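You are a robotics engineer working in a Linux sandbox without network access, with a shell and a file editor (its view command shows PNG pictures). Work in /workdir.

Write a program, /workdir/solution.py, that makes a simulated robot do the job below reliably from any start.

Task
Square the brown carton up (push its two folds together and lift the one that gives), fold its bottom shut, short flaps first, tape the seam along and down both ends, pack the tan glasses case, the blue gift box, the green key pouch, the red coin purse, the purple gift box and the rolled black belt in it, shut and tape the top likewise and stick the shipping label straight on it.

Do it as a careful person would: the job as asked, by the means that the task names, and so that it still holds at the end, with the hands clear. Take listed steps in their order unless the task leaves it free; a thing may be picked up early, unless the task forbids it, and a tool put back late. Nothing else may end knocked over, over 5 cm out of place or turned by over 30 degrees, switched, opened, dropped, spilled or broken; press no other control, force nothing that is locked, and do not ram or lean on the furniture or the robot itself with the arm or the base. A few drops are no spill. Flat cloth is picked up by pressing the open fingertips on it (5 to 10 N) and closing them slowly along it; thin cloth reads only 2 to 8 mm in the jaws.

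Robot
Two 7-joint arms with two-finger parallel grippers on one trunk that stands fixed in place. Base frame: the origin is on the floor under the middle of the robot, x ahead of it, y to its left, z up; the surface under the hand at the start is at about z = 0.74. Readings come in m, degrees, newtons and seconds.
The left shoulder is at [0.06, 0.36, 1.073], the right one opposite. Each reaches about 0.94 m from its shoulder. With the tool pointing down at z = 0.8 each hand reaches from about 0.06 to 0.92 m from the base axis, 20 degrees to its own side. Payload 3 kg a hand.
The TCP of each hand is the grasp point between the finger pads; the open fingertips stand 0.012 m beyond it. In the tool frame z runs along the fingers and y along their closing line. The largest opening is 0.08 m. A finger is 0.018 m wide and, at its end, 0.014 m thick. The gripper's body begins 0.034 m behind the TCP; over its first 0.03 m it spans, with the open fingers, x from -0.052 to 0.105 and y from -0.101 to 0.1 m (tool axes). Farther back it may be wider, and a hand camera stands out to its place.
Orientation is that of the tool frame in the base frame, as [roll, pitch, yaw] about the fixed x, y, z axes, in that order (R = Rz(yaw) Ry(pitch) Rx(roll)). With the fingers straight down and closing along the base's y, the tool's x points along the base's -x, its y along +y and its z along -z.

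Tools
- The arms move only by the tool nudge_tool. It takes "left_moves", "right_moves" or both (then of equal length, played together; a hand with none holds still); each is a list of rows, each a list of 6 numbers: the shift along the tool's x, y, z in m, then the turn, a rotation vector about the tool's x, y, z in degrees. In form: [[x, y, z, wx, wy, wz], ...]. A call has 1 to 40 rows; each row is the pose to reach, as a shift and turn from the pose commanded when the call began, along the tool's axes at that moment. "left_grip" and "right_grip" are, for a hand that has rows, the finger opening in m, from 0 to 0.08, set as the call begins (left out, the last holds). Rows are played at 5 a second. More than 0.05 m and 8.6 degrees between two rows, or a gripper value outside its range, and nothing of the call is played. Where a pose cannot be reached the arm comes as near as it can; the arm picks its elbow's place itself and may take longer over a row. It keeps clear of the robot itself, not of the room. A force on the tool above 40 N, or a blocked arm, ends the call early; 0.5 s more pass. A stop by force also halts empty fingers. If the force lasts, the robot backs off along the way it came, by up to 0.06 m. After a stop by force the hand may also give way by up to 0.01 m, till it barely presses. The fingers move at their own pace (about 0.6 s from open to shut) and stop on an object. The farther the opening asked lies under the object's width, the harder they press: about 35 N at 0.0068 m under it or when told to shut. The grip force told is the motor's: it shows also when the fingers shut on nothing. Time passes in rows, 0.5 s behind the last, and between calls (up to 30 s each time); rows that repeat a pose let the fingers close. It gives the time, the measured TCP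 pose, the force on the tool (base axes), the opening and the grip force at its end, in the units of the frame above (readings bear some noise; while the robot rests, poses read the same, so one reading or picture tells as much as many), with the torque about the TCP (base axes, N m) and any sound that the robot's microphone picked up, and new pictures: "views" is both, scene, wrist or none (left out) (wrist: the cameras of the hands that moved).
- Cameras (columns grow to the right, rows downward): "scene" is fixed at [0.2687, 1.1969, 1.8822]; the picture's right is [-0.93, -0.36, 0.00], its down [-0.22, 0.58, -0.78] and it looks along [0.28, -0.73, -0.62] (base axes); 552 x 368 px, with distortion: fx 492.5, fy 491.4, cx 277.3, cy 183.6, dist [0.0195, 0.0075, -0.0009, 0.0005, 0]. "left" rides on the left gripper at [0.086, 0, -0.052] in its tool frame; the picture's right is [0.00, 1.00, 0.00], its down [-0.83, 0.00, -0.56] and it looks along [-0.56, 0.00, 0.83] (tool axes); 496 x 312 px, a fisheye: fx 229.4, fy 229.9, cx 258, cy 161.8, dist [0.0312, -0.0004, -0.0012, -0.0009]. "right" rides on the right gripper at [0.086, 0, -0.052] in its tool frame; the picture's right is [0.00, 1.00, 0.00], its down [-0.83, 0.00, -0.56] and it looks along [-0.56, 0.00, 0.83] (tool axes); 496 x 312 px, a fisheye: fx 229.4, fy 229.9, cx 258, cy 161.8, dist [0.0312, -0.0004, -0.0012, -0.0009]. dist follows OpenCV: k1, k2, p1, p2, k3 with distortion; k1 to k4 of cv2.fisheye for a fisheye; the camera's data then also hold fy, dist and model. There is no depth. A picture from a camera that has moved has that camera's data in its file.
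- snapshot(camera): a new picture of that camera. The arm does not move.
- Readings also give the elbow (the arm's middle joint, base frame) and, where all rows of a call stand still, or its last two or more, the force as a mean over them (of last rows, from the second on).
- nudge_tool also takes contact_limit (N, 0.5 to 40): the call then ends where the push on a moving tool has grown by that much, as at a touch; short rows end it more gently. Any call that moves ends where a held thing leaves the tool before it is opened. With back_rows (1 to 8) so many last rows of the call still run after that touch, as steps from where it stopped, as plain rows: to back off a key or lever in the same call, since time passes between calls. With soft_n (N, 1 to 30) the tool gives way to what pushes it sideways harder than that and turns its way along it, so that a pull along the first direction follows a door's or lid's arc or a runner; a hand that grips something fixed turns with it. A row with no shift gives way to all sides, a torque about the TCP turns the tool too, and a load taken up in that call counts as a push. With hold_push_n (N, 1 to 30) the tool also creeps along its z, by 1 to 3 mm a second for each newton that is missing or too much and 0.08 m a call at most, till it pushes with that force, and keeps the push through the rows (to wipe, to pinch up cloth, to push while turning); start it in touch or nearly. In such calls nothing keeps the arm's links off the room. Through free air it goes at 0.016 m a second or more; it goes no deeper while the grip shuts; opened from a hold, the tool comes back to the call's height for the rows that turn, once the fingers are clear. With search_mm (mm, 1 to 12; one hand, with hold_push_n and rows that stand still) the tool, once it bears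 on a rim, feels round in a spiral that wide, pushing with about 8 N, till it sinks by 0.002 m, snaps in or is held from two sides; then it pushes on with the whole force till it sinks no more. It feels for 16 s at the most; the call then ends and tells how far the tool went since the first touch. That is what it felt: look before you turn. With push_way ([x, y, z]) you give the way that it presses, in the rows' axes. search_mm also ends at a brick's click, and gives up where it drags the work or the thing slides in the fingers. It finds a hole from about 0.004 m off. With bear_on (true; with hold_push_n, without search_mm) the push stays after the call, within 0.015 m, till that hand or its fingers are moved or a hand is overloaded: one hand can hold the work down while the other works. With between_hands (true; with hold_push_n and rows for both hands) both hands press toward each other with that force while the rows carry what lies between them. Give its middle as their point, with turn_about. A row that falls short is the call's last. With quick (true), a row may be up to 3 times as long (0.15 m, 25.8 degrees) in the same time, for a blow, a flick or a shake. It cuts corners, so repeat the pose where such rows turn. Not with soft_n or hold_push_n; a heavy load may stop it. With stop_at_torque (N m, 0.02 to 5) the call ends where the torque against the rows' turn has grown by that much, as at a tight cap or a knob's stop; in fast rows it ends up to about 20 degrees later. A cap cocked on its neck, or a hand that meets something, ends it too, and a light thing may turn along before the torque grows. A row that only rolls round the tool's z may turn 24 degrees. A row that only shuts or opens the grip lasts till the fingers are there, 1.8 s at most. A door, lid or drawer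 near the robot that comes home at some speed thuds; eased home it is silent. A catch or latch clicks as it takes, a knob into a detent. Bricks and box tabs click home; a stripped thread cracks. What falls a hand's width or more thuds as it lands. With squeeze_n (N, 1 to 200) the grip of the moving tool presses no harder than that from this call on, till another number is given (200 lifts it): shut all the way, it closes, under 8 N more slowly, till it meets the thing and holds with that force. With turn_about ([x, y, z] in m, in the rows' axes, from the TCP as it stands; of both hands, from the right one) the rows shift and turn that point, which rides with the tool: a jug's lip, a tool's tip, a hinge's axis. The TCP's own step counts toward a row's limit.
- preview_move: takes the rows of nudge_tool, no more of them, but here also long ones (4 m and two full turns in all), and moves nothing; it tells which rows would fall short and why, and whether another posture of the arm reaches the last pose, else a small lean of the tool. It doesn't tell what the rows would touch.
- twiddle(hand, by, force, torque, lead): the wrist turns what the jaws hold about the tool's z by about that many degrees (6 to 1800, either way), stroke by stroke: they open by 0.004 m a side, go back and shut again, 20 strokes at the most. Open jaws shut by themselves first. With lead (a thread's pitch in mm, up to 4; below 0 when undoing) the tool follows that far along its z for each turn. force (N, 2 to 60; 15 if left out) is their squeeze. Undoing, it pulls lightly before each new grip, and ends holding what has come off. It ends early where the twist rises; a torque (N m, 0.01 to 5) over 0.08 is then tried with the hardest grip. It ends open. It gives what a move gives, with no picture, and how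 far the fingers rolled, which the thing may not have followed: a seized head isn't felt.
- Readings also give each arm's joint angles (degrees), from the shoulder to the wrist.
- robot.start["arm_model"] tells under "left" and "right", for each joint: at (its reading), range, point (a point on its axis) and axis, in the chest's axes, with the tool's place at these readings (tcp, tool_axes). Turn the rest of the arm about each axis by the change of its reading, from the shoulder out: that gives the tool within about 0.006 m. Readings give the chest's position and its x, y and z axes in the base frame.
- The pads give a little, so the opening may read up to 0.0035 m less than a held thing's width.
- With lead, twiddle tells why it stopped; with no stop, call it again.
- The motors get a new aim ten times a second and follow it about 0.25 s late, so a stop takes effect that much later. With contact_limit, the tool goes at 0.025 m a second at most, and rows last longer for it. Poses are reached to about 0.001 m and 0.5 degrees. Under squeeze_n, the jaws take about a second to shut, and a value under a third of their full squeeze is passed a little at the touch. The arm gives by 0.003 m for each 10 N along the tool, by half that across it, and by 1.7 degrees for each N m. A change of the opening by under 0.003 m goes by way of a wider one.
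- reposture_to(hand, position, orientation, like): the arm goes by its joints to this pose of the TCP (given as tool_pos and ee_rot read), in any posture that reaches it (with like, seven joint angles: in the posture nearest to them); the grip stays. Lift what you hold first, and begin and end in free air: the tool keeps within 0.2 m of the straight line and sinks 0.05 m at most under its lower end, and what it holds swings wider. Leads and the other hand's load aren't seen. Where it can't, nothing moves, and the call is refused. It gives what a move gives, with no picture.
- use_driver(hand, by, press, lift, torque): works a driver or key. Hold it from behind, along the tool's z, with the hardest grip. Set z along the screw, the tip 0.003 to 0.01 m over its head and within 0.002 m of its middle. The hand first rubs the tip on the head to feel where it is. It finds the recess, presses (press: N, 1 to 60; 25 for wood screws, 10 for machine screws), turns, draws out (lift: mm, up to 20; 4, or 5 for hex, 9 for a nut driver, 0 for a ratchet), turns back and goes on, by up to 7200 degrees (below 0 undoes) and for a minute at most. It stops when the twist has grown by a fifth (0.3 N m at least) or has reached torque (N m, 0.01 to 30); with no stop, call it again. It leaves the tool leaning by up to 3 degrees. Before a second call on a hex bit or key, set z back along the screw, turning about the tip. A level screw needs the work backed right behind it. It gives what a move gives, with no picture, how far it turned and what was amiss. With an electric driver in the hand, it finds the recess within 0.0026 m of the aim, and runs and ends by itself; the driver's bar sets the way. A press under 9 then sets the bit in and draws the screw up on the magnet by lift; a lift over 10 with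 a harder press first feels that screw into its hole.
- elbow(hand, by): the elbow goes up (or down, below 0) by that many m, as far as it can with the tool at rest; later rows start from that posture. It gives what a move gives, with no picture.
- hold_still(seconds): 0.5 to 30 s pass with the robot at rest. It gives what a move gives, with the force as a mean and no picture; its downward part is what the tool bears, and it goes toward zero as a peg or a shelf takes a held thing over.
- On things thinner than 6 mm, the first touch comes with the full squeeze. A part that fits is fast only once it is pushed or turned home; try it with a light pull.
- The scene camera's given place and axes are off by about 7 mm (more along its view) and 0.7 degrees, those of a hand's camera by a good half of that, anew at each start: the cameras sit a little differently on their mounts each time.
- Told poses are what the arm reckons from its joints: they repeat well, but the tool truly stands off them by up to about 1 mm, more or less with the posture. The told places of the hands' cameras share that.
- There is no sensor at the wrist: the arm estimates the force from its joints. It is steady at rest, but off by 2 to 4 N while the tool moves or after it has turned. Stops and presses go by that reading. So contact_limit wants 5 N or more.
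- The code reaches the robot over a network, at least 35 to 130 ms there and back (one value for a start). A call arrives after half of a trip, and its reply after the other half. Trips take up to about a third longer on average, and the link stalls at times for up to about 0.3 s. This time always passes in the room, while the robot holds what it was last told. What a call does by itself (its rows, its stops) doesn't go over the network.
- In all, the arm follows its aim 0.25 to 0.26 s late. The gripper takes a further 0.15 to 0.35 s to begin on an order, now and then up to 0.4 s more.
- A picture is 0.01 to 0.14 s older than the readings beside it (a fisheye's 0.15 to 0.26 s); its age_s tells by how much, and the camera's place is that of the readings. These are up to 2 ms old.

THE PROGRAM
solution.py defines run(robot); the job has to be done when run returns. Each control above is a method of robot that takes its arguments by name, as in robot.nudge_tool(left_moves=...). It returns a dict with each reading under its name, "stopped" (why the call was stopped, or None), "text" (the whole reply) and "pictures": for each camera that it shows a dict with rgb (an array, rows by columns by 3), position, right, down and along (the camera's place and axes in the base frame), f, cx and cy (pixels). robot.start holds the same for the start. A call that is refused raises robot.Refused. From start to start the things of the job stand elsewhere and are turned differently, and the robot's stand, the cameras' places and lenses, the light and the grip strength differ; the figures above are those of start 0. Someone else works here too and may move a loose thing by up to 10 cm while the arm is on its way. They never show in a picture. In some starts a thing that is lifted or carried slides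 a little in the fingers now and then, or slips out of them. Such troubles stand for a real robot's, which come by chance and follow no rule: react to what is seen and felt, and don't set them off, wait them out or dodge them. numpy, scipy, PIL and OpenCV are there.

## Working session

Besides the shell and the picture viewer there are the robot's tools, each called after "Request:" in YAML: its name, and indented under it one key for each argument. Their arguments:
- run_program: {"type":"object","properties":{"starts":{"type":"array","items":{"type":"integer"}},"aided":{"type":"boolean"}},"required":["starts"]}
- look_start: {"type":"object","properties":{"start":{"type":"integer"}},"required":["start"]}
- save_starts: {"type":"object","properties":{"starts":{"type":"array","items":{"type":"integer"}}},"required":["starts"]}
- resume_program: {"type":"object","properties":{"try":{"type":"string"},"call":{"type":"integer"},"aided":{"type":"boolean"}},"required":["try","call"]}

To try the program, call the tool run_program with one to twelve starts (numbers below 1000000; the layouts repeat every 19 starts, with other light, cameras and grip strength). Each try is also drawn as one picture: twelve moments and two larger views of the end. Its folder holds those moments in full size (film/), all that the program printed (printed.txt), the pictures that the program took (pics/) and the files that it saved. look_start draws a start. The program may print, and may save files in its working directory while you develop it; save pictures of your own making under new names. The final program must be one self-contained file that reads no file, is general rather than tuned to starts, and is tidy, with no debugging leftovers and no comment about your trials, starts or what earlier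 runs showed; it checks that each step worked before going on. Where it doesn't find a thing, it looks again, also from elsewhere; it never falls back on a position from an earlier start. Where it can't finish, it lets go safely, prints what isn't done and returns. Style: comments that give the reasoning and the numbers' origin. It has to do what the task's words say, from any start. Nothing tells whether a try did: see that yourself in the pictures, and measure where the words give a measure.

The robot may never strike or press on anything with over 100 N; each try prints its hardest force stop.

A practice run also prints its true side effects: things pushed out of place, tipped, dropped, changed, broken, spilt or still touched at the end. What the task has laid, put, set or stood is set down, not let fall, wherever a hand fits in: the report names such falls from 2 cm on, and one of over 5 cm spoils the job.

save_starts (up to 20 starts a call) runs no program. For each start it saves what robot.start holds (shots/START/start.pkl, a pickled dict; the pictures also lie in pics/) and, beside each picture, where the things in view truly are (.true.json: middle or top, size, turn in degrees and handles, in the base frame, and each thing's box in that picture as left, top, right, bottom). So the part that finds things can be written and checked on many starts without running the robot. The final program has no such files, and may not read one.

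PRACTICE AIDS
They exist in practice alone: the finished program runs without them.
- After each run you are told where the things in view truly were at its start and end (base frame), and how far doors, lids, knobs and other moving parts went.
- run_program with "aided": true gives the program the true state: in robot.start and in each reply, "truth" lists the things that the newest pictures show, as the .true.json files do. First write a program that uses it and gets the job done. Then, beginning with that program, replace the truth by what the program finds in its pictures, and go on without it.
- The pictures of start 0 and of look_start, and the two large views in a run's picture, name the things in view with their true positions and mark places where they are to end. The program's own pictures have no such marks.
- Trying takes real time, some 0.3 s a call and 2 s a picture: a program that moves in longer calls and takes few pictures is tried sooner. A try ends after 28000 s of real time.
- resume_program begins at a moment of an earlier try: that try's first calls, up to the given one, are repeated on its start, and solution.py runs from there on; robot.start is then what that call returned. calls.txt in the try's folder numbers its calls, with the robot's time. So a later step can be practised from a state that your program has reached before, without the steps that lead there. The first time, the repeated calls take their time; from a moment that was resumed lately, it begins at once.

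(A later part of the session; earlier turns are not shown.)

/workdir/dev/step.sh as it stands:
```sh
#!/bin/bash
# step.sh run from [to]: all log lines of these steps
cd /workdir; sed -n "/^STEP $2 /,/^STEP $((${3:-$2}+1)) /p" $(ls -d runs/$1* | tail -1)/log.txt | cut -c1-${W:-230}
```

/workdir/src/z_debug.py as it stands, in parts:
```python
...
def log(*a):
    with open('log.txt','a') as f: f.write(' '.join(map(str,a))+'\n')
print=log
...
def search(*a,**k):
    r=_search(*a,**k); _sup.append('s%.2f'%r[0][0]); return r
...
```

Request:
run_program:
  starts: [133,137,140,143]
  aided: true

```text
start 133: the program ran to its end; ended at 1347 s after 564 calls; force stops 3, the hardest at 40 N; side effects: none; picture: runs/060_start133/film.png
truly, at the start (base frame, m): tan glasses case middle [0.753, 0.232, 0.756], turned 85.0 degrees; brown carton inside top [0.665, 0.004, 0.828], turned -105.0 degrees; blue gift box middle [0.856, -0.623, 0.751], turned 150.0 degrees; green key pouch middle [0.818, -0.505, 0.751], turned -62.0 degrees; red coin purse middle [0.904, -0.104, 0.752], turned -137.0 degrees; purple gift box middle [0.62, -0.58, 0.754], turned 58.0 degrees; rolled black belt middle [0.667, 0.213, 0.755], turned -47.0 degrees; shipping label middle [0.876, 0.267, 0.815], turned -102.0 degrees; brown carton left bottom flap middle [0.63, 0.05, 0.749], turned to 0.0 degrees (shut 90.0, open 0.0); brown carton right bottom flap middle [0.568, -0.182, 0.745], turned to -0.0 degrees (shut 90.0, open 0.0); brown carton back bottom flap middle [0.573, -0.147, 0.752], turned to 0.0 degrees (shut 90.0, open 0.0); brown carton front bottom flap middle [0.617, 0.017, 0.742], turned to 0.0 degrees (shut 90.0, open 0.0); brown carton right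 wall middle [0.655, -0.205, 0.745], turned to 2.0 degrees (shut 90.0, open 0.0); brown carton left wall middle [0.717, 0.027, 0.749], turned to 2.0 degrees (shut 90.0, open 0.0); brown carton back wall middle [0.664, -0.171, 0.752], turned to 178.0 degrees (shut 90.0, open 0.0); brown carton right top flap middle [0.742, -0.228, 0.745], turned to -0.0 degrees (shut 90.0, open 0.0)
truly, at the end (base frame, m): brown carton middle [0.635, -0.079, 0.792], turned 169.0 degrees; shipping label middle [0.644, -0.036, 0.845], turned -100.0 degrees; brown carton back top flap middle [0.655, 0.051, 0.843], turned to 89.6 degrees (shut 90.0, open 0.0); brown carton front top flap middle [0.643, -0.036, 0.843], turned to 90.2 degrees (shut 90.0, open 0.0); brown carton right top flap middle [0.572, 0.023, 0.839], turned to 89.9 degrees (shut 90.0, open 0.0); brown carton back wall middle [0.663, 0.093, 0.792], turned to 91.8 degrees (shut 90.0, open 0.0); brown carton left top flap middle [0.726, -0.009, 0.839], turned to 89.9 degrees (shut 90.0, open 0.0); brown carton right wall middle [0.529, 0.03, 0.792], turned to 88.2 degrees (shut 90.0, open 0.0); brown carton left wall middle [0.769, -0.015, 0.792], turned to 88.2 degrees (shut 90.0, open 0.0); red tape gun middle [0.807, -0.353, 0.769], turned -7.0 degrees; label feeder middle [0.901, 0.261, 0.777], turned -102.0 degrees
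truly, parts that move: brown carton left bottom flap turns from 90 (shut) to 0 (open) degrees: 0 at the start, 0 to 150.3 on the way, 89.7 at the end; brown carton right bottom flap turns from 90 (shut) to 0 (open) degrees: -0 at the start, -0 to 150.8 on the way, 89.7 at the end; brown carton back bottom flap turns from 90 (shut) to 0 (open) degrees: 0 at the start, 0 to 90 on the way, 90 at the end; brown carton front bottom flap turns from 90 (shut) to 0 (open) degrees: 0 at the start, 0 to 90.3 on the way, 90 at the end; brown carton right wall turns from 90 (shut) to 0 (open) degrees: 2 at the start, 2 to 132.3 on the way, 88.2 at the end; brown carton left wall turns from 90 (shut) to 0 (open) degrees: 2 at the start, 2 to 132.3 on the way, 88.2 at the end; brown carton back wall turns from 90 (shut) to 0 (open) degrees: 178 at the start, 47.7 to 178 on the way, 91.8 at the end; brown carton right top flap turns from 90 (shut) to 0 (open) degrees: -0 at the start, -69 to 143.5 on the way, 89.9 at the end

start 137: the program ran to its end; ended at 143 s after 69 calls; force stops 1, the hardest at 40 N; side effects: none; picture: runs/060_start137/film.png
truly, at the start (base frame, m): brown carton middle [0.652, 0.251, 0.742], turned -68.0 degrees; tan glasses case middle [0.719, 0.694, 0.756], turned -99.0 degrees; brown carton inside top [0.61, 0.234, 0.828], turned -68.0 degrees; blue gift box middle [0.772, -0.292, 0.751], turned 25.0 degrees; green key pouch middle [0.603, -0.247, 0.751], turned -114.0 degrees; red coin purse middle [0.626, 0.457, 0.752], turned 143.0 degrees; purple gift box middle [0.926, -0.238, 0.754], turned 44.0 degrees; rolled black belt middle [0.87, 0.68, 0.755], turned 101.0 degrees; shipping label middle [0.839, 0.538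, 0.815], turned -97.0 degrees; brown carton left bottom flap middle [0.555, 0.249, 0.749], turned to 0.0 degrees (shut 90.0, open 0.0); brown carton left wall middle [0.638, 0.283, 0.749], turned to 2.0 degrees (shut 90.0, open 0.0); brown carton front bottom flap middle [0.565, 0.215, 0.742], turned to 0.0 degrees (shut 90.0, open 0.0); brown carton left top flap middle [0.721, 0.317, 0.749], turned to 0.0 degrees (shut 90.0, open 0.0); brown carton front top flap middle [0.738, 0.286, 0.742], turned to 0.0 degrees (shut 90.0, open 0.0); brown carton back bottom flap middle [0.629, 0.058, 0.752], turned to 0.0 degrees (shut 90.0, open 0.0)
truly, at the end (base frame, m): brown carton middle [0.62, 0.221, 0.742], turned -89.0 degrees; tan glasses case middle [0.719, 0.694, 0.756], turned -99.0 degrees; brown carton inside top [0.576, 0.22, 0.828], turned -89.0 degrees; blue gift box middle [0.772, -0.292, 0.751], turned 25.0 degrees; green key pouch middle [0.603, -0.247, 0.751], turned -114.0 degrees; red coin purse middle [0.684, 0.491, 0.752], turned 142.0 degrees; purple gift box middle [0.926, -0.238, 0.754], turned 44.0 degrees; rolled black belt middle [0.87, 0.68, 0.755], turned 101.0 degrees; shipping label middle [0.839, 0.538, 0.815], turned -97.0 degrees; brown carton back wall middle [0.623, 0.099, 0.864], turned to 135.9 degrees (shut 90.0, open 0.0); brown carton back bottom flap middle [0.53, 0.097, 0.864], turned to 0.1 degrees (shut 90.0, open 0.0); brown carton back top flap middle [0.717, 0.102, 0.864], turned to 0.0 degrees (shut 90.0, open 0.0); brown carton left wall middle [0.619, 0.281, 0.804], turned to 44.1 degrees (shut 90.0, open 0.0); brown carton left bottom flap middle [0.529, 0.279, 0.804], turned to 0.2 degrees (shut 90.0, open 0.0);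 brown carton left top flap middle [0.709, 0.284, 0.804], turned to 0.0 degrees (shut 90.0, open 0.0); brown carton front bottom flap middle [0.526, 0.219, 0.742], turned to 0.1 degrees (shut 90.0, open 0.0)
truly, parts that move: brown carton left bottom flap turns from 90 (shut) to 0 (open) degrees: 0 at the start, 0 to 0.2 on the way, 0.2 at the end; brown carton left wall turns from 90 (shut) to 0 (open) degrees: 2 at the start, 2 to 113.3 on the way, 44.1 at the end; brown carton front bottom flap turns from 90 (shut) to 0 (open) degrees: 0 at the start, 0 to 0.1 on the way, 0.1 at the end; brown carton left top flap turns from 90 (shut) to 0 (open) degrees: 0 at the start, 0 to 0 on the way, 0 at the end; brown carton front top flap turns from 90 (shut) to 0 (open) degrees: 0 at the start, 0 to 0.3 on the way, 0.3 at the end; brown carton back bottom flap turns from 90 (shut) to 0 (open) degrees: 0 at the start, 0 to 0.1 on the way, 0.1 at the end; brown carton back wall turns from 90 (shut) to 0 (open) degrees: 178 at the start, 66.7 to 178 on the way, 135.9 at the end; brown carton back top flap turns from 90 (shut) to 0 (open) degrees: 0 at the start, 0 to 0 on the way, 0 at the end

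start 140: the program ran to its end; ended at 455 s after 164 calls; force stops 0; side effects: order gun on the floor; picture: runs/060_start140/film.png
truly, at the start (base frame, m): brown carton middle [0.648, 0.231, 0.742], turned -72.0 degrees; tan glasses case middle [0.84, 0.696, 0.756], turned -89.0 degrees; brown carton inside top [0.605, 0.217, 0.828], turned -72.0 degrees; blue gift box middle [0.772, -0.286, 0.751], turned -13.0 degrees; green key pouch middle [0.649, -0.262, 0.751], turned -54.0 degrees; red coin purse middle [0.608, 0.428, 0.752], turned -59.0 degrees; purple gift box middle [0.935, -0.232, 0.754], turned -110.0 degrees; rolled black belt middle [0.664, 0.572, 0.755], turned -11.0 degrees; shipping label middle [0.873, 0.543, 0.815], turned -118.0 degrees; brown carton back bottom flap middle [0.61, 0.04, 0.752], turned to 0.0 degrees (shut 90.0, open 0.0); brown carton back wall middle [0.699, 0.069, 0.752], turned to 178.0 degrees (shut 90.0, open 0.0); brown carton front bottom flap middle [0.558, 0.202, 0.742], turned to 0.0 degrees (shut 90.0, open 0.0); red tape gun middle [0.768, -0.097, 0.769], turned 2.0 degrees; brown carton left bottom flap middle [0.552, 0.237, 0.749], turned to 0.0 degrees (shut 90.0, open 0.0); brown carton back top flap middle [0.789, 0.097, 0.752], turned to 0.0 degrees (shut 90.0, open 0.0); brown carton left wall middle [0.637, 0.264, 0.749], turned to 2.0 degrees (shut 90.0, open 0.0)
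truly, at the end (base frame, m): brown carton middle [0.594, 0.075, 0.876], turned -17.0 degrees; tan glasses case middle [0.84, 0.696, 0.756], turned -89.0 degrees; brown carton inside top [0.62, 0.158, 0.921], turned -17.0 degrees; blue gift box middle [0.772, -0.286, 0.751], turned -13.0 degrees; green key pouch middle [0.649, -0.262, 0.751], turned -54.0 degrees; red coin purse middle [0.608, 0.428, 0.752], turned -59.0 degrees; purple gift box middle [0.935, -0.232, 0.754], turned -110.0 degrees; rolled black belt middle [0.664, 0.572, 0.755], turned -11.0 degrees; shipping label middle [0.873, 0.543, 0.815], turned -118.0 degrees; brown carton back bottom flap middle [0.639, 0.197, 0.927], turned to 89.9 degrees (shut 90.0, open 0.0); brown carton back wall middle [0.652, 0.239, 0.876], turned to 92.3 degrees (shut 90.0, open 0.0); brown carton left bottom flap middle [0.547, 0.179, 0.922], turned to 91.0 degrees (shut 90.0, open 0.0); brown carton right bottom flap middle [0.699, 0.135, 0.923], turned to 90.7 degrees (shut 90.0, open 0.0); brown carton front bottom flap middle [0.607, 0.116, 0.927], turned to 90.3 degrees (shut 90.0, open 0.0); brown carton left wall middle [0.507, 0.193, 0.876], turned to 87.7 degrees (shut 90.0, open 0.0); brown carton back top flap middle [0.652, 0.238, 0.783], turned to 1.2 degrees (shut 90.0, open 0.0)
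truly, parts that move: brown carton back bottom flap turns from 90 (shut) to 0 (open) degrees: 0 at the start, 0 to 90 on the way, 89.9 at the end; brown carton back wall turns from 90 (shut) to 0 (open) degrees: 178 at the start, 47.8 to 178 on the way, 92.3 at the end; brown carton front bottom flap turns from 90 (shut) to 0 (open) degrees: 0 at the start, 0 to 90.3 on the way, 90.3 at the end; brown carton left bottom flap turns from 90 (shut) to 0 (open) degrees: 0 at the start, 0 to 150 on the way, 91 at the end; brown carton back top flap turns from 90 (shut) to 0 (open) degrees: 0 at the start, 0 to 1.2 on the way, 1.2 at the end; brown carton left wall turns from 90 (shut) to 0 (open) degrees: 2 at the start, 2 to 132.2 on the way, 87.7 at the end; brown carton left top flap turns from 90 (shut) to 0 (open) degrees: 0 at the start, 0 to 0 on the way, -0 at the end; brown carton front top flap turns from 90 (shut) to 0 (open) degrees: 0 at the start, 0 to 1.4 on the way, 1 at the end

start 143: the program ran to its end; ended at 1163 s after 455 calls; force stops 2, the hardest at 40 N; side effects: none; picture: runs/060_start143/film.png
truly, at the start (base frame, m): brown carton middle [0.661, 0.109, 0.742], turned -77.0 degrees; tan glasses case middle [0.684, 0.504, 0.756], turned -168.0 degrees; brown carton inside top [0.617, 0.099, 0.828], turned -77.0 degrees; blue gift box middle [0.778, -0.435, 0.751], turned 63.0 degrees; green key pouch middle [0.593, -0.416, 0.751], turned 174.0 degrees; red coin purse middle [0.886, 0.221, 0.752], turned -104.0 degrees; purple gift box middle [0.891, -0.411, 0.754], turned 103.0 degrees; rolled black belt middle [0.673, 0.353, 0.755], turned 165.0 degrees; shipping label middle [0.769, 0.365, 0.815], turned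 -82.0 degrees; brown carton back bottom flap middle [0.607, -0.078, 0.752], turned to 0.0 degrees (shut 90.0, open 0.0); brown carton back wall middle [0.699, -0.057, 0.752], turned to 178.0 degrees (shut 90.0, open 0.0); red tape gun middle [0.794, -0.251, 0.769], turned 17.0 degrees; brown carton back top flap middle [0.79, -0.036, 0.752], turned to 0.0 degrees (shut 90.0, open 0.0); brown carton front bottom flap middle [0.569, 0.088, 0.742], turned to 0.0 degrees (shut 90.0, open 0.0); brown carton left bottom flap middle [0.565, 0.123, 0.749], turned to 0.0 degrees (shut 90.0, open 0.0); brown carton left wall middle [0.653, 0.143, 0.749], turned to 2.0 degrees (shut 90.0, open 0.0)
truly, at the end (base frame, m): brown carton middle [0.632, -0.081, 0.792], turned 167.0 degrees; shipping label middle [0.641, -0.039, 0.845], turned -103.0 degrees; brown carton back top flap middle [0.658, 0.047, 0.843], turned to 89.8 degrees (shut 90.0, open 0.0); brown carton front top flap middle [0.642, -0.039, 0.843], turned to 90.3 degrees (shut 90.0, open 0.0); brown carton right top flap middle [0.574, 0.023, 0.839], turned to 90.0 degrees (shut 90.0, open 0.0); brown carton back wall middle [0.668, 0.089, 0.792], turned to 91.6 degrees (shut 90.0, open 0.0); brown carton left top flap middle [0.726, -0.015, 0.839], turned to 90.0 degrees (shut 90.0, open 0.0); brown carton right wall middle [0.532, 0.032, 0.792], turned to 88.4 degrees (shut 90.0, open 0.0); brown carton left wall middle [0.769, -0.024, 0.792], turned to 88.4 degrees (shut 90.0, open 0.0); red tape gun middle [0.811, -0.24, 0.769], turned 18.0 degrees; label feeder middle [0.794, 0.369, 0.777], turned -82.0 degrees
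truly, parts that move: brown carton back bottom flap turns from 90 (shut) to 0 (open) degrees: 0 at the start, 0 to 90.3 on the way, 90 at the end; brown carton back wall turns from 90 (shut) to 0 (open) degrees: 178 at the start, 48 to 178 on the way, 91.6 at the end; brown carton back top flap turns from 90 (shut) to 0 (open) degrees: 0 at the start, -67.7 to 90 on the way, 89.8 at the end; brown carton front bottom flap turns from 90 (shut) to 0 (open) degrees: 0 at the start, 0 to 90.3 on the way, 90 at the end; brown carton left bottom flap turns from 90 (shut) to 0 (open) degrees: 0 at the start, 0 to 150.1 on the way, 89.7 at the end; brown carton left wall turns from 90 (shut) to 0 (open) degrees: 2 at the start, 2 to 132 on the way, 88.4 at the end; brown carton left top flap turns from 90 (shut) to 0 (open) degrees: 0 at the start, -68.4 to 142.7 on the way, 90 at the end; brown carton front top flap turns from 90 (shut) to 0 (open) degrees: 0 at the start, -67.8 to 90.3 on the way, 90.3 at the end
```

```bash
cd /workdir; cat > dev/s.sh <<'EOF'
#!/bin/bash
# s.sh [prefix]: troubles and doubtful looks only
cd /workdir; P=${1:-$(ls runs | tail -1 | cut -c1-3)}
for R in runs/$P*; do echo "## $R"; python3 - $R/log.txt <<'PY'
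import sys,re
step=None
for l in open(sys.argv[1]):
    l=l.rstrip()
    if l.startswith('STEP'): step=l; continue
    show=False
    if l.startswith('LOC'):
        f=[float(x) for x in re.findall(r' f([\d.]+)',l)]; e=re.search(r'err\((.*?)\)',l); o=re.search(r'off (\w+)',l)[1]
        show=max(f)<.7 or (e and max(abs(float(x)) for x in e[1].split())>4) or o=='None' or int(o)>15
    elif re.match(r' c\d',l): show=bool(re.search('STOP|SHORT|REFUSED|thud',l)) and 'changed by as much' not in l
    elif l.startswith('droop'): show=abs(float(l.split()[1]))>3
    else: show=not l.startswith(('SHIFT','Trying'))
    if show:
        if step: print(step); step=None
        print('  '+l[:700 if l.startswith(('EXC',' ')) else 230][:330])
PY
done; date
EOF
chmod +x dev/s.sh; dev/s.sh
```

```text
## runs/060_start133
STEP 0 look over the table @0
  SURVEY 6 cart(1 1 0) tape(2 1 1) ship(-0 -0 0) gree(1 1 -2) red (1 1 -0) tan (-0 -0 0) purp(2 1 0) blue(2 1 -0) roll(1 -1 -0)
STEP 1 make room round the carton @9
   c54 t122 |L 750 239 784 F3,-2,1 w5  STOP stopped in row 3 (left hand): the force on the tool passed its limit at 40 N (the readings are from after the stop); the commanded pose is now the measured one
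  TROUBLE a move was stopped: stopped in row 3 (left hand): the force on the tool passed its limit at 40 N (the readings are from after the stop); the commanded pose is now the measured one
STEP 7 tape the bottom @150
  TROUBLE no tape came off the roll on the near wall
STEP 8 turn the carton over @255
  LOC carton (652 0 -13.2) err(5 0 -1) off 6 f0.79
STEP 11 spread the short top flaps @284
  LOC carton (646 1 -91.9) err(1 5 0) off 3 f0.81
STEP 12 pack the blue gift box @291
  LOC carton (646 3 -92.1) err(1 5 1) off 3 f0.65 s0.54 f0.08 f0.16 f0.07 f0.11 f0.09
STEP 13 pack the red coin purse @309
  LOC carton (645 4 -91.9) err(0 6 1) off 1 f0.69 s0.50 f0.09 f0.09 f0.10 f0.06 f0.08 f0.07 f0.06 f0.08
STEP 14 pack the green key pouch @326
  LOC green (820 -505 -63.0) err(2 3 -1) off 20 f0.96
  LOC carton (646 9 -91.9) err(1 5 1) off 6 f0.73 s0.54 f0.08 f0.09 f0.11 f0.06 f0.07
STEP 16 pack the purple gift box @380
  LOC carton (646 6 -92.2) err(1 6 1) off 5 f0.78
STEP 23 press the label on @521
   c543 t1317 |R 681 -55 858 F1,-1,-2 w4  STOP stopped in row 3 (right hand): the force on the tool passed its limit at 40 N (the readings are from after the stop); the commanded pose is now the measured one
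  TROUBLE a move was stopped: stopped in row 3 (right hand): the force on the tool passed its limit at 40 N (the readings are from after the stop); the commanded pose is now the measured one
   c547 t1320 |R 606 -41 858 F0,2,-2 w40  STOP stopped in row 1 (right hand): the force on the tool passed its limit at 40 N (the readings are from after the stop); the commanded pose is now the measured one
  Backing off: a move was stopped: stopped in row 1 (right hand): the force on the tool passed its limit at 40 N (the readings are from after the stop); the commanded pose is now the measured one.
  Not done: press the label on
      shipping label [-0.7  1.   0. ] {'yaw': -101.0, 'tilt': 0, 'foot_top_z': [0.845, 0.845]}
      shipping label [-1.8 12.   0. ] {'yaw': -100.0, 'tilt': 0, 'foot_top_z': [0.845, 0.845]}
      shipping label [1.6 0.4 0. ] {'yaw': -100.0, 'tilt': 0, 'foot_top_z': [0.845, 0.845]}
  END @564
## runs/060_start137
STEP 0 look over the table @0
  SURVEY 6 cart(1 -2 0) tape(1 -1 1) ship(-1 -1 -0) gree(1 -1 -0) red (-1 -0 -2) tan (-1 -0 0) purp(-0 -0 -0) blue(1 -1 0) roll(-1 -1 0)
STEP 2 square the carton up @32
   c44 t103 |R 620 217 916 F1,3,8 w80  SHORT right hand out of reach, approached as far as the arm can: row 11 (row 11: the arm is stretched; short by 0.007 m and 0.0 degrees)
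  TROUBLE a hand could not reach its pose
   c48 t112 |L 617 388 754 F7,-1,-3 w40 |R 625 86 920 F0,0,1 w80  STOP stopped in row 13 (right hand): the force on the tool passed its limit at 40 N (the readings are from after the stop); the commanded pose is now the measured one
  Backing off: a move was stopped: stopped in row 13 (right hand): the force on the tool passed its limit at 40 N (the readings are from after the stop); the commanded pose is now the measured one.
  Not done: square the carton up; stand it bottom up; fold the short bottom flaps; turn the bottom's seam to the robot; fold the long bottom flaps; tape the bottom; turn the carton over; spread the long top flaps; turn the carton fo
      shipping label [ 225.6  360.6 -114. ] {'yaw': -97.0, 'tilt': 0, 'foot_top_z': [0.814, 0.816]}
  END @69
## runs/060_start140
STEP 0 look over the table @0
  SURVEY 6 cart(0 0 -0) tape(1 1 -0) ship(-1 2 0) gree(1 0 -0) red (-1 1 0) tan (-1 3 -1) purp(0 1 -0) blue(0 1 0) roll(-0 -0 -0)
STEP 7 tape the bottom @70
   c87 t299 |R 747 -115 819 F0,1,-1 w0  STOP stopped in row 1 (right hand): the held thing left the tool; the commanded pose is now the measured one
  TROUBLE the load slipped out of the fingers
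  SURVEY 6 tape(5 -2 -5)
  LOC carton (628 144 -14.1) err(5 -1 -1) off 20 f0.57 s0.77 f0.58 f0.57 f0.31 f0.07
STEP 7 tape the bottom @100
  LOC carton (627 145 -14.3) err(4 -0 -1) off 1 f0.59 s0.77 f0.60 f0.59 f0.58 f0.22 f0.09
   c115 t352 |R 756 -120 819 F0,-3,-3 w0  STOP stopped in row 8 (right hand): the held thing left the tool; the commanded pose is now the measured one
  TROUBLE the load slipped out of the fingers
  SURVEY 6 tape(2 2 -0)
  LOC carton (624 157 -18.6) err(4 -0 -2) off 17 f0.59 s0.77 f0.61 f0.62 f0.60 f0.09
STEP 7 tape the bottom @128
  LOC carton (622 158 -18.7) err(2 1 -2) off 2 f0.64 s0.74 f0.65 f0.38 f0.65 f0.10
   c162 t450 |R 364 247 1038 F7,2,-4 w22 T0.1,0.2,0.7 w21.8  SHORT right hand out of reach, approached as far as the arm can: row 10 (row 10: joint 5 at its end (1 is at the shoulder); short by 0.003 m and 0.0 degrees)
  TROUBLE a hand could not reach its pose
   c163 t450 |R 363 246 1040 F6,2,-4 w22 T0.0,0.2,0.6 w21.8  SHORT right hand out of reach, approached as far as the arm can: row 1 (row 1: joint 5 at its end (1 is at the shoulder); short by 0.006 m and 0.0 degrees)
  Backing off: a hand could not reach its pose.
   c164 t455 |L 628 277 1015 F0,-2,2 w80 |R 438 11 1055 F6,7,0 w80 snap, thud SHORT right hand out of reach, approached as far as the arm can: row 17 (row 17: joint 7 at its end (1 is at the shoulder); short by 0.015 m and 7.0 degrees)
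  END @164
## runs/060_start143
STEP 0 look over the table @0
  SURVEY 6 cart(-0 1 0) tape(0 2 0) ship(-1 0 0) gree(0 1 -0) red (-1 1 0) tan (-1 0 -0) purp(-1 2 2) blue(0 1 0) roll(-1 1 0)
STEP 11 spread the short top flaps @167
  LOC carton (642 3 -91.3) err(0 5 1) off 5 f0.87
STEP 15 pack the tan glasses case @229
  TROUBLE the hand met something on its way to the tan glasses case
  LOC carton (643 10 -91.8) err(-0 5 0) off 2 f0.84
STEP 15 pack the tan glasses case @240
  LOC tan (609 520 14.5) err(1 -1 1) off 81 f0.00 s0.79 f0.82
STEP 18 fold the short top flaps @298
  LOC carton (643 5 -92.0) err(0 5 -0) off 2 f0.88
STEP 19 turn the top's seam to the robot @309
  LOC carton (644 6 -92.6) err(-0 5 0) off 2 f0.87
STEP 23 press the label on @409
   c432 t1130 |R 680 -53 857 F-2,0,-1 w4  STOP stopped in row 3 (right hand): the force on the tool passed its limit at 40 N (the readings are from after the stop); the commanded pose is now the measured one
  TROUBLE a move was stopped: stopped in row 3 (right hand): the force on the tool passed its limit at 40 N (the readings are from after the stop); the commanded pose is now the measured one
   c436 t1133 |R 605 -38 857 F-1,-2,0 w40  STOP stopped in row 1 (right hand): the force on the tool passed its limit at 40 N (the readings are from after the stop); the commanded pose is now the measured one
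  Backing off: a move was stopped: stopped in row 1 (right hand): the force on the tool passed its limit at 40 N (the readings are from after the stop); the commanded pose is now the measured one.
  Not done: press the label on
      shipping label [-1.  -0.7  0. ] {'yaw': -102.0, 'tilt': 0, 'foot_top_z': [0.844, 0.845]}
      shipping label [-2.4  6.1  0. ] {'yaw': -103.0, 'tilt': 0, 'foot_top_z': [0.844, 0.845]}
      shipping label [ 0.6 -0.8  0. ] {'yaw': -103.0, 'tilt': 0, 'foot_top_z': [0.844, 0.845]}
  END @455
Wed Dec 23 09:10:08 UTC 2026
```

```bash
cd /workdir && W=100 dev/step.sh 060_start133 1 | tail -45 | head -36; W=100 dev/step.sh 060_start143 22 23 | head -70
```

```text
 c57 t124 |L 752 232 784 F1,-1,2 w5 
 c58 t125 |L 752 233 790 F0,-3,-1 w5 
 c59 t126 |L 753 233 790 F1,-2,-1 w5 
 c60 t127 |L 753 230 854 F0,-4,-1 w80 
 c61 t130 |L 560 380 1079 F0,-2,-1 w80 
 c62 t135 |L 589 102 1040 F1,-6,2 w80 |R 589 -278 1040 F5,2,-4 w80 
LOC carton (619 -88 -4.8) err(1 1 0) off 0 f0.84
STEP 1 make room round the carton @64
 c65 t139 |L 589 102 1040 F1,-7,0 w80 |R 589 -278 1040 F6,2,-6 w80 
LOC carton (619 -88 -4.8) off 0 f0.84
 c68 t143 |L 628 22 823 F2,-6,1 w80 |R 610 -197 826 F6,1,-6 w80 
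 c69 t144 |L 629 22 763 F3,-8,5 w80 |R 611 -198 766 F5,0,-1 w80 
 c70 t145 |L 626 22 763 F2,-7,4 w79 |R 607 -198 766 F7,-1,-1 w80 
 c71 t146 |L 624 22 823 F1,-7,0 w80 |R 605 -198 825 F6,2,-6 w80 
 c72 t149 |L 585 103 1040 F1,-9,0 w80 |R 585 -278 1040 F5,1,-3 w80 
LOC carton (616 -88 -5.0) err(1 0 -0) off 1 f0.84
SHIFT tan glasses case left slide 721 349 740
 c75 t155 |R 560 -380 1081 F4,0,-3 w80 
 c76 t159 |L 751 234 854 F0,-3,0 w80 
LOC tan (753 232 -95.1) err(-0 1 -0) off 1 f1.00
 c78 t161 |L 752 232 790 F1,-2,0 w4 
 c79 t162 |L 752 232 790 F1,-2,0 w4 
 c80 t163 |L 753 232 784 F-1,-2,0 w4 
 c81 t164 |L 753 232 784 F-1,-2,1 w4 
 c82 t166 |L 753 232 784 F-2,-2,4 w4 
 c83 t167 |L 753 232 784 F-2,-2,4 w4 
 c84 t168 |L 753 232 784 F-3,-2,6 w4 
 c85 t171 |L 721 346 784 F3,-9,7 w4 
 c86 t172 |L 720 349 850 F2,-4,-1 w4 
 c87 t174 |L 720 349 850 F2,-4,0 w80 
LOC tan (721 346 -94.8) err(-0 0 0) off 2 f1.00
SHIFT rolled black belt left slide 625 255 740
 c89 t180 |L 668 212 852 F2,-2,-1 w80 
LOC rolled (665 213 -48.0) err(-2 0 -0) off 3 f1.00
 c91 t182 |L 664 213 788 F0,-2,0 w3 
 c92 t183 |L 664 213 788 F0,-2,0 w3 
STEP 22 lay the label on the top @378
 c379 t1045 |L 620 188 1040 F1,2,0 w80 |R 619 -193 1040 F-2,-1,1 w80 
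 c380 snap ftf=90 btf=90 ltf=90
LOC carton (650 -2 -11.0) err(-2 2 1) off 1 f0.89
 c382 t1050 |R 560 -380 1080 F0,0,-2 w80 
 c383 t1052 reposture_to |R 560 -380 1080 F-1,0,-1 w80 
 c384 t1055 |L 738 361 980 F2,2,-1 w80 
LOC shipping (769 366 8.4) err(-0 1 0) off 1 f1.00
 c386 t1057 |L 722 359 826 F2,2,1 w62 
 c387 t1059 |L 741 362 826 F2,3,0 w62 
 c388 t1061 |L 736 361 836 F4,3,0 w44 
 c389 t1063 |L 733 361 840 F4,2,0 w22 
 c390 t1065 |L 732 360 841 F2,3,0 w0 
 c391 t1068 |L 709 357 860 F3,2,-1 w0 
 c392 t1070 |L 702 356 951 F2,2,0 w0 
 c394 t1075 |L 646 -47 1029 F4,4,1 w0 |R 605 -232 1046 F0,-2,2 w80 
LOC carton (651 -2 -11.3) err(-1 2 1) off 1 f0.71 s0.97 f0.70 f0.51 f0.55
 c397 t1077 |L 648 -46 950 F0,1,0 w0 
 c398 t1081 |L 604 -38 873 F3,1,1 w0 
 c399 t1083 |R 681 -52 868 F4,-5,2 w10 
 c400 t1084 |R 680 -51 868 F5,-4,2 w10 
 c401 t1085 |R 678 -51 860 F3,-2,1 w10 
 c402 t1086 |R 679 -51 860 F2,-1,3 w10 
 c403 t1088 |R 679 -51 860 F1,-2,8 w10 
 c404 t1089 |R 679 -50 860 F-1,-3,10 w10 
 c405 t1090 |L 604 -38 874 F2,3,2 w12 
 c406 t1092 |L 587 -35 897 F2,0,0 w12 
 c407 t1094 |L 578 90 992 F3,3,1 w12 
 c408 t1095 |R 678 -51 910 F-1,-1,0 w10 
 c409 t1100 |L 558 380 1082 F2,4,-1 w80 
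STEP 23 press the label on @409
 c410 t1106 |R 680 -53 869 F-2,0,-2 w40 
 c411 t1106 |R 680 -53 869 F-2,0,-2 w40 
 c412 t1108 |R 680 -53 857 F-3,-1,2 w40 
 c413 t1109 |R 680 -53 857 F-5,-2,6 w40 
 c414 t1110 |R 680 -53 857 F-6,-2,8 w40 
 c415 t1111 |R 680 -53 857 F-7,-2,10 w40 
 c416 t1112 |R 680 -53 868 F-2,0,-3 w40 
 c417 t1113 |R 643 -46 869 F-1,0,-2 w40 
 c418 t1114 |R 643 -46 869 F-1,0,-1 w40 
 c419 t1115 |R 642 -45 857 F-3,0,3 w40 
 c420 t1116 |R 642 -45 857 F-5,-1,7 w40 
 c421 t1118 |R 642 -45 857 F-6,-2,9 w40 
 c422 t1119 |R 642 -45 857 F-7,-2,12 w40 
 c423 t1119 |R 642 -45 868 F-2,-1,-2 w40 
 c424 t1121 |R 606 -38 868 F-1,0,-2 w40 
 c425 t1122 |R 606 -38 868 F-1,0,-2 w40 
 c426 t1123 |R 606 -38 857 F-1,-1,5 w40 
 c427 t1124 |R 606 -38 857 F-3,-2,8 w40 
 c428 t1125 |R 606 -38 857 F-3,-2,10 w40 
 c429 t1126 |R 606 -38 868 F-1,0,-1 w40 
 c430 t1128 |R 680 -53 869 F-1,1,-3 w4 
 c431 t1128 |R 680 -53 869 F-1,1,-3 w4 
 c432 t1130 |R 680 -53 857 F-2,0,-1 w4  STOP stopped in row 3 (right hand): the force on the tool pa
TROUBLE a move was stopped: stopped in row 3 (right hand): the force on the tool passed its limit at
Trying to press the label on: a move was stopped: stopped in row 3 (right hand): the force on the to
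 c433 t1130 |R 679 -53 868 F-2,1,-2 w4 
 c434 t1131 |R 679 -53 868 F-2,1,-2 w4 
 c435 t1132 |R 605 -38 869 F0,0,-2 w40 
 c436 t1133 |R 605 -38 857 F-1,-2,0 w40  STOP stopped in row 1 (right hand): the force on the tool p
Backing off: a move was stopped: stopped in row 1 (right hand): the force on the tool passed its lim
 c437 t1138 |R 560 -380 1080 F-1,0,-2 w80 
 c438 t1140 reposture_to |R 560 -380 1080 F-2,0,-1 w80 
Not done: press the label on
    shipping label [-1.  -0.7  0. ] {'yaw': -102.0, 'tilt': 0, 'foot_top_z': [0.844, 0.845]}
 c440 t1145 |R 642 -46 886 F-2,0,-2 w4 
 c441 t1146 |R 642 -46 860 F-1,-1,-2 w4 
 c442 t1147 |R 642 -46 860 F-1,-1,-2 w4 
 c443 t1148 |R 642 -46 858 F-1,-1,-2 w4 
 c444 t1149 |R 642 -46 858 F-1,-1,-2 w4 
```

```bash
cd /workdir && W=110 dev/step.sh 060_start140 7 | grep -v -E '^(LOC|Trying|SURV)' | grep -v '|L.*|R'; W=110 dev/step.sh 060_start133 7 | grep -v -E '^(LOC|Trying|SURV)' | grep -v '|L.*|R' | sed -n 14,55p
```

```text
STEP 7 tape the bottom @70
 c72 snap fbf=50 bbf=49
 c74 t277 |R 561 -380 1080 F1,3,0 w80 
 c75 t279 reposture_to |R 560 -380 1080 F0,3,1 w80 
 c76 t283 |L 568 139 1048 F-1,-1,1 w80 
 c77 t286 |L 568 138 944 F-4,-1,16 w79 
 c78 t289 |R 735 -114 960 F1,3,-1 w80 
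 c79 snap fbf=90 bbf=90
 c80 t290 |R 735 -115 810 F0,2,1 w45 
 c81 t292 |R 735 -116 770 F0,1,1 w45 
 c82 t294 |R 735 -116 769 F0,2,0 w24 
 c83 t295 |R 747 -115 769 F-2,2,0 w24 
 c84 t296 |R 747 -115 769 F0,1,0 w22 T-0.4,-0.3,-0.0 w22.1 
 c86 t298 |R 747 -115 819 F0,2,-2 w0 
 c87 t299 |R 747 -115 819 F0,1,-1 w0  STOP stopped in row 1 (right hand): the held thing left the tool; the co
TROUBLE the load slipped out of the fingers
 c90 snap fbf=53 bbf=53
 c96 snap btf=1
STEP 7 tape the bottom @100
 c104 t331 |R 561 -380 1081 F1,1,-1 w80 
 c105 t336 |L 568 160 1050 F-2,0,3 w80 
 c106 t338 |L 567 160 943 F0,0,12 w79 
 c107 t341 |R 746 -118 961 F2,1,0 w80 
 c108 snap fbf=90 bbf=90
 c109 t343 |R 745 -119 810 F0,2,1 w45 
 c110 t345 |R 745 -120 769 F0,-2,0 w45 
 c111 t346 |R 745 -120 769 F1,-2,0 w24 
 c112 t348 |R 756 -120 769 F-1,-2,-1 w24 
 c113 t349 |R 757 -120 769 F0,-3,-2 w22 T0.1,-0.1,-0.1 w22.1 
 c115 t352 |R 756 -120 819 F0,-3,-3 w0  STOP stopped in row 8 (right hand): the held thing left the tool; the 
TROUBLE the load slipped out of the fingers
 c118 snap fbf=53 bbf=53
STEP 7 tape the bottom @128
 c132 t383 |R 558 -380 1079 F0,-1,-2 w80 
 c133 t386 |L 562 178 1048 F-2,0,3 w80 
 c134 t389 |L 564 177 943 F-1,1,12 w79 
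 c135 t392 |R 752 -117 960 F0,-2,-2 w80 
 c136 snap fbf=90 bbf=89
 c137 t393 |R 752 -117 810 F1,-3,0 w45 
 c138 t395 |R 751 -117 769 F1,1,-1 w45 
 c139 t397 |R 752 -117 769 F1,2,-2 w24 
 c140 t398 |R 763 -118 770 F-1,1,-1 w24 
 c141 t400 |R 764 -118 769 F0,1,-1 w22 T-0.0,0.0,-0.1 w22.1 
 c143 t402 |R 763 -118 819 F-1,1,-4 w22 T-0.1,0.2,0.0 w21.8 
 c144 t410 |R 783 -124 1127 F8,5,-5 w22 T0.2,-0.0,0.3 w21.8 
droop -0.6723670365223476
 c146 t413 |R 799 98 1038 F6,4,-3 w22 T-0.0,0.2,0.2 w21.8 
 c147 t414 |R 786 103 1039 F8,4,-5 w22 T0.1,-0.1,0.2 w21.8 
 c148 t416 |R 776 105 1063 F10,3,-5 w22 T-0.3,-0.6,-0.1 w22.1 rip
 c149 t419 |R 774 106 1092 F10,3,-7 w22 T0.0,-0.7,-0.0 w22.4 rip
 c150 t423 |R 759 112 1118 F8,3,-3 w22 T-0.1,0.1,0.5 w21.8 
 c151 t424 |R 759 112 1118 F8,4,-3 w22 T-0.1,0.1,0.5 w21.8 
 c152 t425 |R 759 112 1115 F7,3,-2 w22 T-0.1,0.1,0.4 w21.8 
 c153 t426 |R 759 112 1114 F8,4,-2 w22 T-0.2,0.2,0.5 w21.8 
 c154 t427 |R 759 112 1113 F8,4,-2 w22 T-0.2,0.2,0.6 w21.8 
 c155 t428 |R 759 112 1112 F8,4,-1 w22 T-0.2,0.1,0.5 w21.8 
 c156 t430 |R 759 112 1111 F8,4,2 w22 T-0.2,0.2,0.4 w21.8 
 c157 t431 |R 759 112 1111 F8,4,5 w22 T-0.2,0.2,0.4 w21.8 rip
 c158 t433 |R 693 135 1111 F10,2,3 w22 T0.3,0.2,0.5 w21.8 rip, rip
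 c159 t438 |L 671 209 959 F0,-1,0 w80 
 c160 t439 |L 671 209 944 F-2,-2,10 w80 
 c161 t447 |R 396 235 1064 F8,3,0 w22 T-0.0,-0.3,0.7 w21.8 rip, rip, rip, rip, rip
 c162 t450 |R 364 247 1038 F7,2,-4 w22 T0.1,0.2,0.7 w21.8  SHORT right hand out of reach, approached as far as
TROUBLE a hand could not reach its pose
 c163 t450 |R 363 246 1040 F6,2,-4 w22 T0.0,0.2,0.6 w21.8  SHORT right hand out of reach, approached as far as
Backing off: a hand could not reach its pose.
END @164
 c166 t431 |R 761 -371 819 F-2,2,-6 w22 T-0.4,-0.1,-0.0 w21.9 
 c167 t439 |R 811 -268 1128 F-2,7,-2 w22 T-0.4,0.3,-0.5 w21.9 
droop -1.8954993051989049
 c169 t442 |R 828 -46 1038 F-4,7,-2 w22 T-0.4,0.5,-0.7 w21.9 
 c170 t443 |R 816 -43 1038 F-2,6,-2 w22 T-0.2,0.4,-0.5 w21.9 
 c171 t445 |R 806 -42 1063 F3,6,-6 w22 T-0.4,-0.6,-0.6 w21.9 rip
 c172 t448 |R 803 -41 1092 F5,5,-5 w22 T-0.5,-0.7,-0.4 w22.0 rip
 c173 t452 |R 788 -35 1117 F-4,6,-1 w22 T-0.4,0.4,-0.6 w21.9 
 c174 t452 |R 788 -35 1117 F-5,6,-1 w22 T-0.4,0.4,-0.8 w21.9 
 c175 t454 |R 788 -35 1114 F-6,8,0 w22 T-0.5,0.4,-0.8 w21.9 
 c176 t455 |R 788 -36 1113 F-4,9,-2 w22 T-0.4,0.5,-0.6 w21.9 
 c177 t456 |R 788 -36 1112 F-5,9,-1 w22 T-0.4,0.5,-0.8 w21.9 
 c178 t457 |R 788 -35 1112 F-5,9,-1 w22 T-0.3,0.6,-0.8 w21.9 
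 c179 t458 |R 788 -34 1111 F-4,8,2 w22 T-0.4,0.6,-0.5 w21.9 rip
 c180 t459 |R 788 -35 1111 F-4,8,6 w22 T-0.4,0.6,-0.6 w21.9 
 c181 t462 |R 721 -18 1111 F-1,7,6 w22 T-0.3,0.6,-0.5 w21.9 rip, rip
 c182 t467 |L 694 56 959 F1,0,2 w80 
 c183 t468 |L 694 56 944 F-2,-1,10 w80 
 c184 t475 |R 417 67 1064 F-2,6,2 w22 T-0.4,0.2,-0.3 w21.9 rip, rip, rip, rip, rip
 c185 t481 |R 358 83 973 F-2,6,-2 w22 T-0.1,0.8,-0.2 w21.9 
 c186 t481 |R 358 83 973 F-1,6,-2 w22 T-0.2,0.7,-0.2 w21.9 
 c187 t482 |R 361 82 973 F-2,7,-4 w22 T0.1,0.7,-0.4 w21.9 
 c188 t484 |R 363 82 972 F-3,7,-4 w22 T0.1,0.7,-0.4 w21.9 
 c189 t485 |R 364 82 973 F-7,7,-4 w22 T0.0,0.8,-0.5 w21.9 
 c190 t487 |R 365 81 941 F-5,7,-2 w22 T-0.2,0.9,-0.3 w21.9 
TROUBLE no tape came off the roll on the near wall
 c191 t489 |R 312 94 988 F-3,5,-3 w22 T-0.1,0.7,-0.4 w21.9 
 c192 t498 |R 760 -370 900 F-1,1,-2 w22 T-0.2,0.1,-0.0 w21.9 snap
 c193 t499 |R 760 -370 878 F-4,1,-3 w22 T-0.3,-0.2,0.0 w21.9 
 c194 t501 |R 761 -370 781 F0,2,-4 w22 T-0.3,0.1,0.1 w21.9 
 c195 t502 |R 762 -371 771 F0,2,-1 w22 T-0.3,-0.3,-0.1 w21.9 
 c196 t504 |R 762 -371 770 F0,0,0 w45 
 c197 t505 |R 762 -371 839 F-1,1,-1 w45 
 c199 t510 reposture_to |L 560 380 1080 F1,3,-2 w80 
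 c200 t512 reposture_to |R 560 -380 1080 F-1,-1,-1 w80 
 c202 snap fbf=90 bbf=90
STEP 7 tape the bottom @203
 c207 t525 |R 560 -380 1081 F0,0,-2 w80 
 c208 t528 |L 586 18 1050 F-1,1,-1 w80 
 c209 t530 |L 588 19 942 F0,4,8 w80 
 c210 t534 |R 749 -368 960 F-2,0,0 w80 
 c212 t535 |R 758 -367 809 F0,1,0 w45 
```

```bash
cd /workdir
for r in 060_start133 060_start143; do for s in 7 21; do echo $r $s; W=110 dev/step.sh $r $s | grep -E 'rip|snap$|snap,' | cut -d' ' -f2,5-8,12- | tr '\n' ';'; echo; done; done; for r in 050_start116 050_start125 050_start129; do echo $r;  W=110 dev/step.sh $r 7 | grep -E 'rip|snap$|snap,' | cut -d' ' -f2,5-8,12- | tr '\n' ';'; echo; done; cat dev/t6.py; ls runs/060_start143/loc_*.pkl | sort -V | tail -8 | tr '\n' ' '
```

```text
060_start133 7
c171 806 -42 1063 F3,6,-6 rip;c172 803 -41 1092 F5,5,-5 rip;c179 788 -34 1111 F-4,8,2 rip;c181 721 -18 1111 F-1,7,6 rip, rip;c184 417 67 1064 F-2,6,2 rip, rip, rip, rip, rip;c192 760 -370 900 F-1,1,-2 snap;c223 806 -42 1064 F0,2,-3 rip;c224 803 -42 1092 F4,3,-1 rip;c233 787 -36 1110 F-1,4,4 rip;c234 720 -18 1110 F-1,4,6 rip, rip;c237 417 65 1064 F-1,5,0 rip, rip, rip, rip, rip;c243 366 79 973 F-8,6,-6 rip;c244 366 79 941 F-6,5,-1 rip;c247 440 59 1025 F-5,6,-2 snap;
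060_start133 21
c459 809 -40 979 F3,4,-4 rip, snap, rip;c460 806 -38 1008 F6,2,-3 rip;c468 790 -34 1027 F0,3,2 rip;c469 722 -20 1027 F1,4,2 rip, rip;c472 414 43 980 F1,4,3 rip, rip, rip, rip;c478 361 54 889 F-5,4,-4 rip;c479 361 54 857 F-4,6,-2 rip, snap, rip;c482 436 39 940 F-5,4,-3 snap;
060_start143 7
c109 798 -32 1064 F-1,1,-5 rip;c110 796 -32 1093 F-1,0,-4 rip;c115 790 -29 1114 F-4,0,1 rip;c116 723 -12 1114 F-3,1,-1 rip, rip;c119 419 71 1067 F-4,2,-2 rip, rip, rip, rip, rip;c123 364 86 974 F-9,5,-4 rip;c125 366 86 942 F-8,4,-3 rip;c132 435 -133 1099 F-4,2,-5 snap;
060_start143 21
c348 808 -33 980 F0,-1,-4 rip;c349 806 -34 1009 F0,0,-5 snap, rip;c358 792 -29 1027 F-4,0,0 rip;c360 723 -16 1027 F-3,0,3 rip, rip;c363 415 46 980 F-3,1,-1 rip, rip, rip, rip;c368 360 58 890 F-7,4,-3 rip;c369 360 58 858 F-5,4,-4 rip;c370 412 47 925 F-4,2,-5 snap, rip;c372 431 -157 1016 F-4,3,-5 snap;
050_start116
c115 805 -41 1063 F6,-2,-6 rip;c116 803 -40 1092 F7,-3,-6 rip;c125 788 -35 1110 F3,-2,2 rip;c126 720 -17 1110 F4,0,2 rip, rip;c129 416 60 1064 F3,-3,-1 rip, rip, rip, rip, rip;c135 364 74 973 F-2,-2,-6 rip;c137 365 73 941 F-4,0,-5 rip;c140 440 54 1024 F0,-2,-6 snap;
050_start125
c89 802 -11 1063 F0,-1,-4 rip;c90 799 -10 1092 F1,0,-4 rip;c98 783 -6 1111 F-2,-1,3 rip;c99 716 11 1111 F-3,1,5 rip, rip;c102 410 83 1064 F-2,0,2 rip, rip, rip, rip, rip;c108 358 95 972 F-6,2,-3 rip;c110 359 95 940 F-6,3,-2 rip;c113 435 77 1024 F-5,0,-2 snap;
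050_start129
c89 803 -41 1064 F4,0,-5 rip;c90 800 -40 1092 F6,0,-6 rip;c98 785 -35 1111 F2,1,0 rip;c100 718 -18 1111 F2,1,4 rip, rip;c103 414 60 1063 F0,0,0 rip, rip, rip, rip, rip;c109 362 73 972 F-5,1,-4 rip;c110 363 73 940 F-5,0,-3 rip;c113 437 54 1023 F-2,1,-4 snap;
exec(open('/workdir/dev/off.py').read())
ims=[]
for f in sys.argv[1:]:
    d=loadloc(f); B=d['prior']
    for v in d['views']:
        s=np.sign(apply(inverse(B),v.camera()[:3,3])[0])
        im=rect_(v,B,np.arange(-.1,.1,.0006),np.arange(.12,-.01,-.0006),lambda u,w:(s*END,u,w)); im=cv2.convertScaleAbs(im,alpha=160/im[...,2].mean())
        for k in range(11): cv2.line(im,(0,int((.12-k*.01)/.0006)),(20 if k%5 else 50,int((.12-k*.01)/.0006)),(255,255,255),1)
        ims.append(im)
cv2.imwrite('/workdir/v/a.png',tile(ims,4 if len(ims)>6 else 2 if len(ims)<5 else 3))
runs/060_start143/loc_312.pkl runs/060_start143/loc_322.pkl runs/060_start143/loc_330.pkl runs/060_start143/loc_336.pkl runs/060_start143/loc_381.pkl runs/060_start143/loc_385.pkl runs/060_start143/loc_396.pkl runs/060_start143/loc_454.pkl 
```

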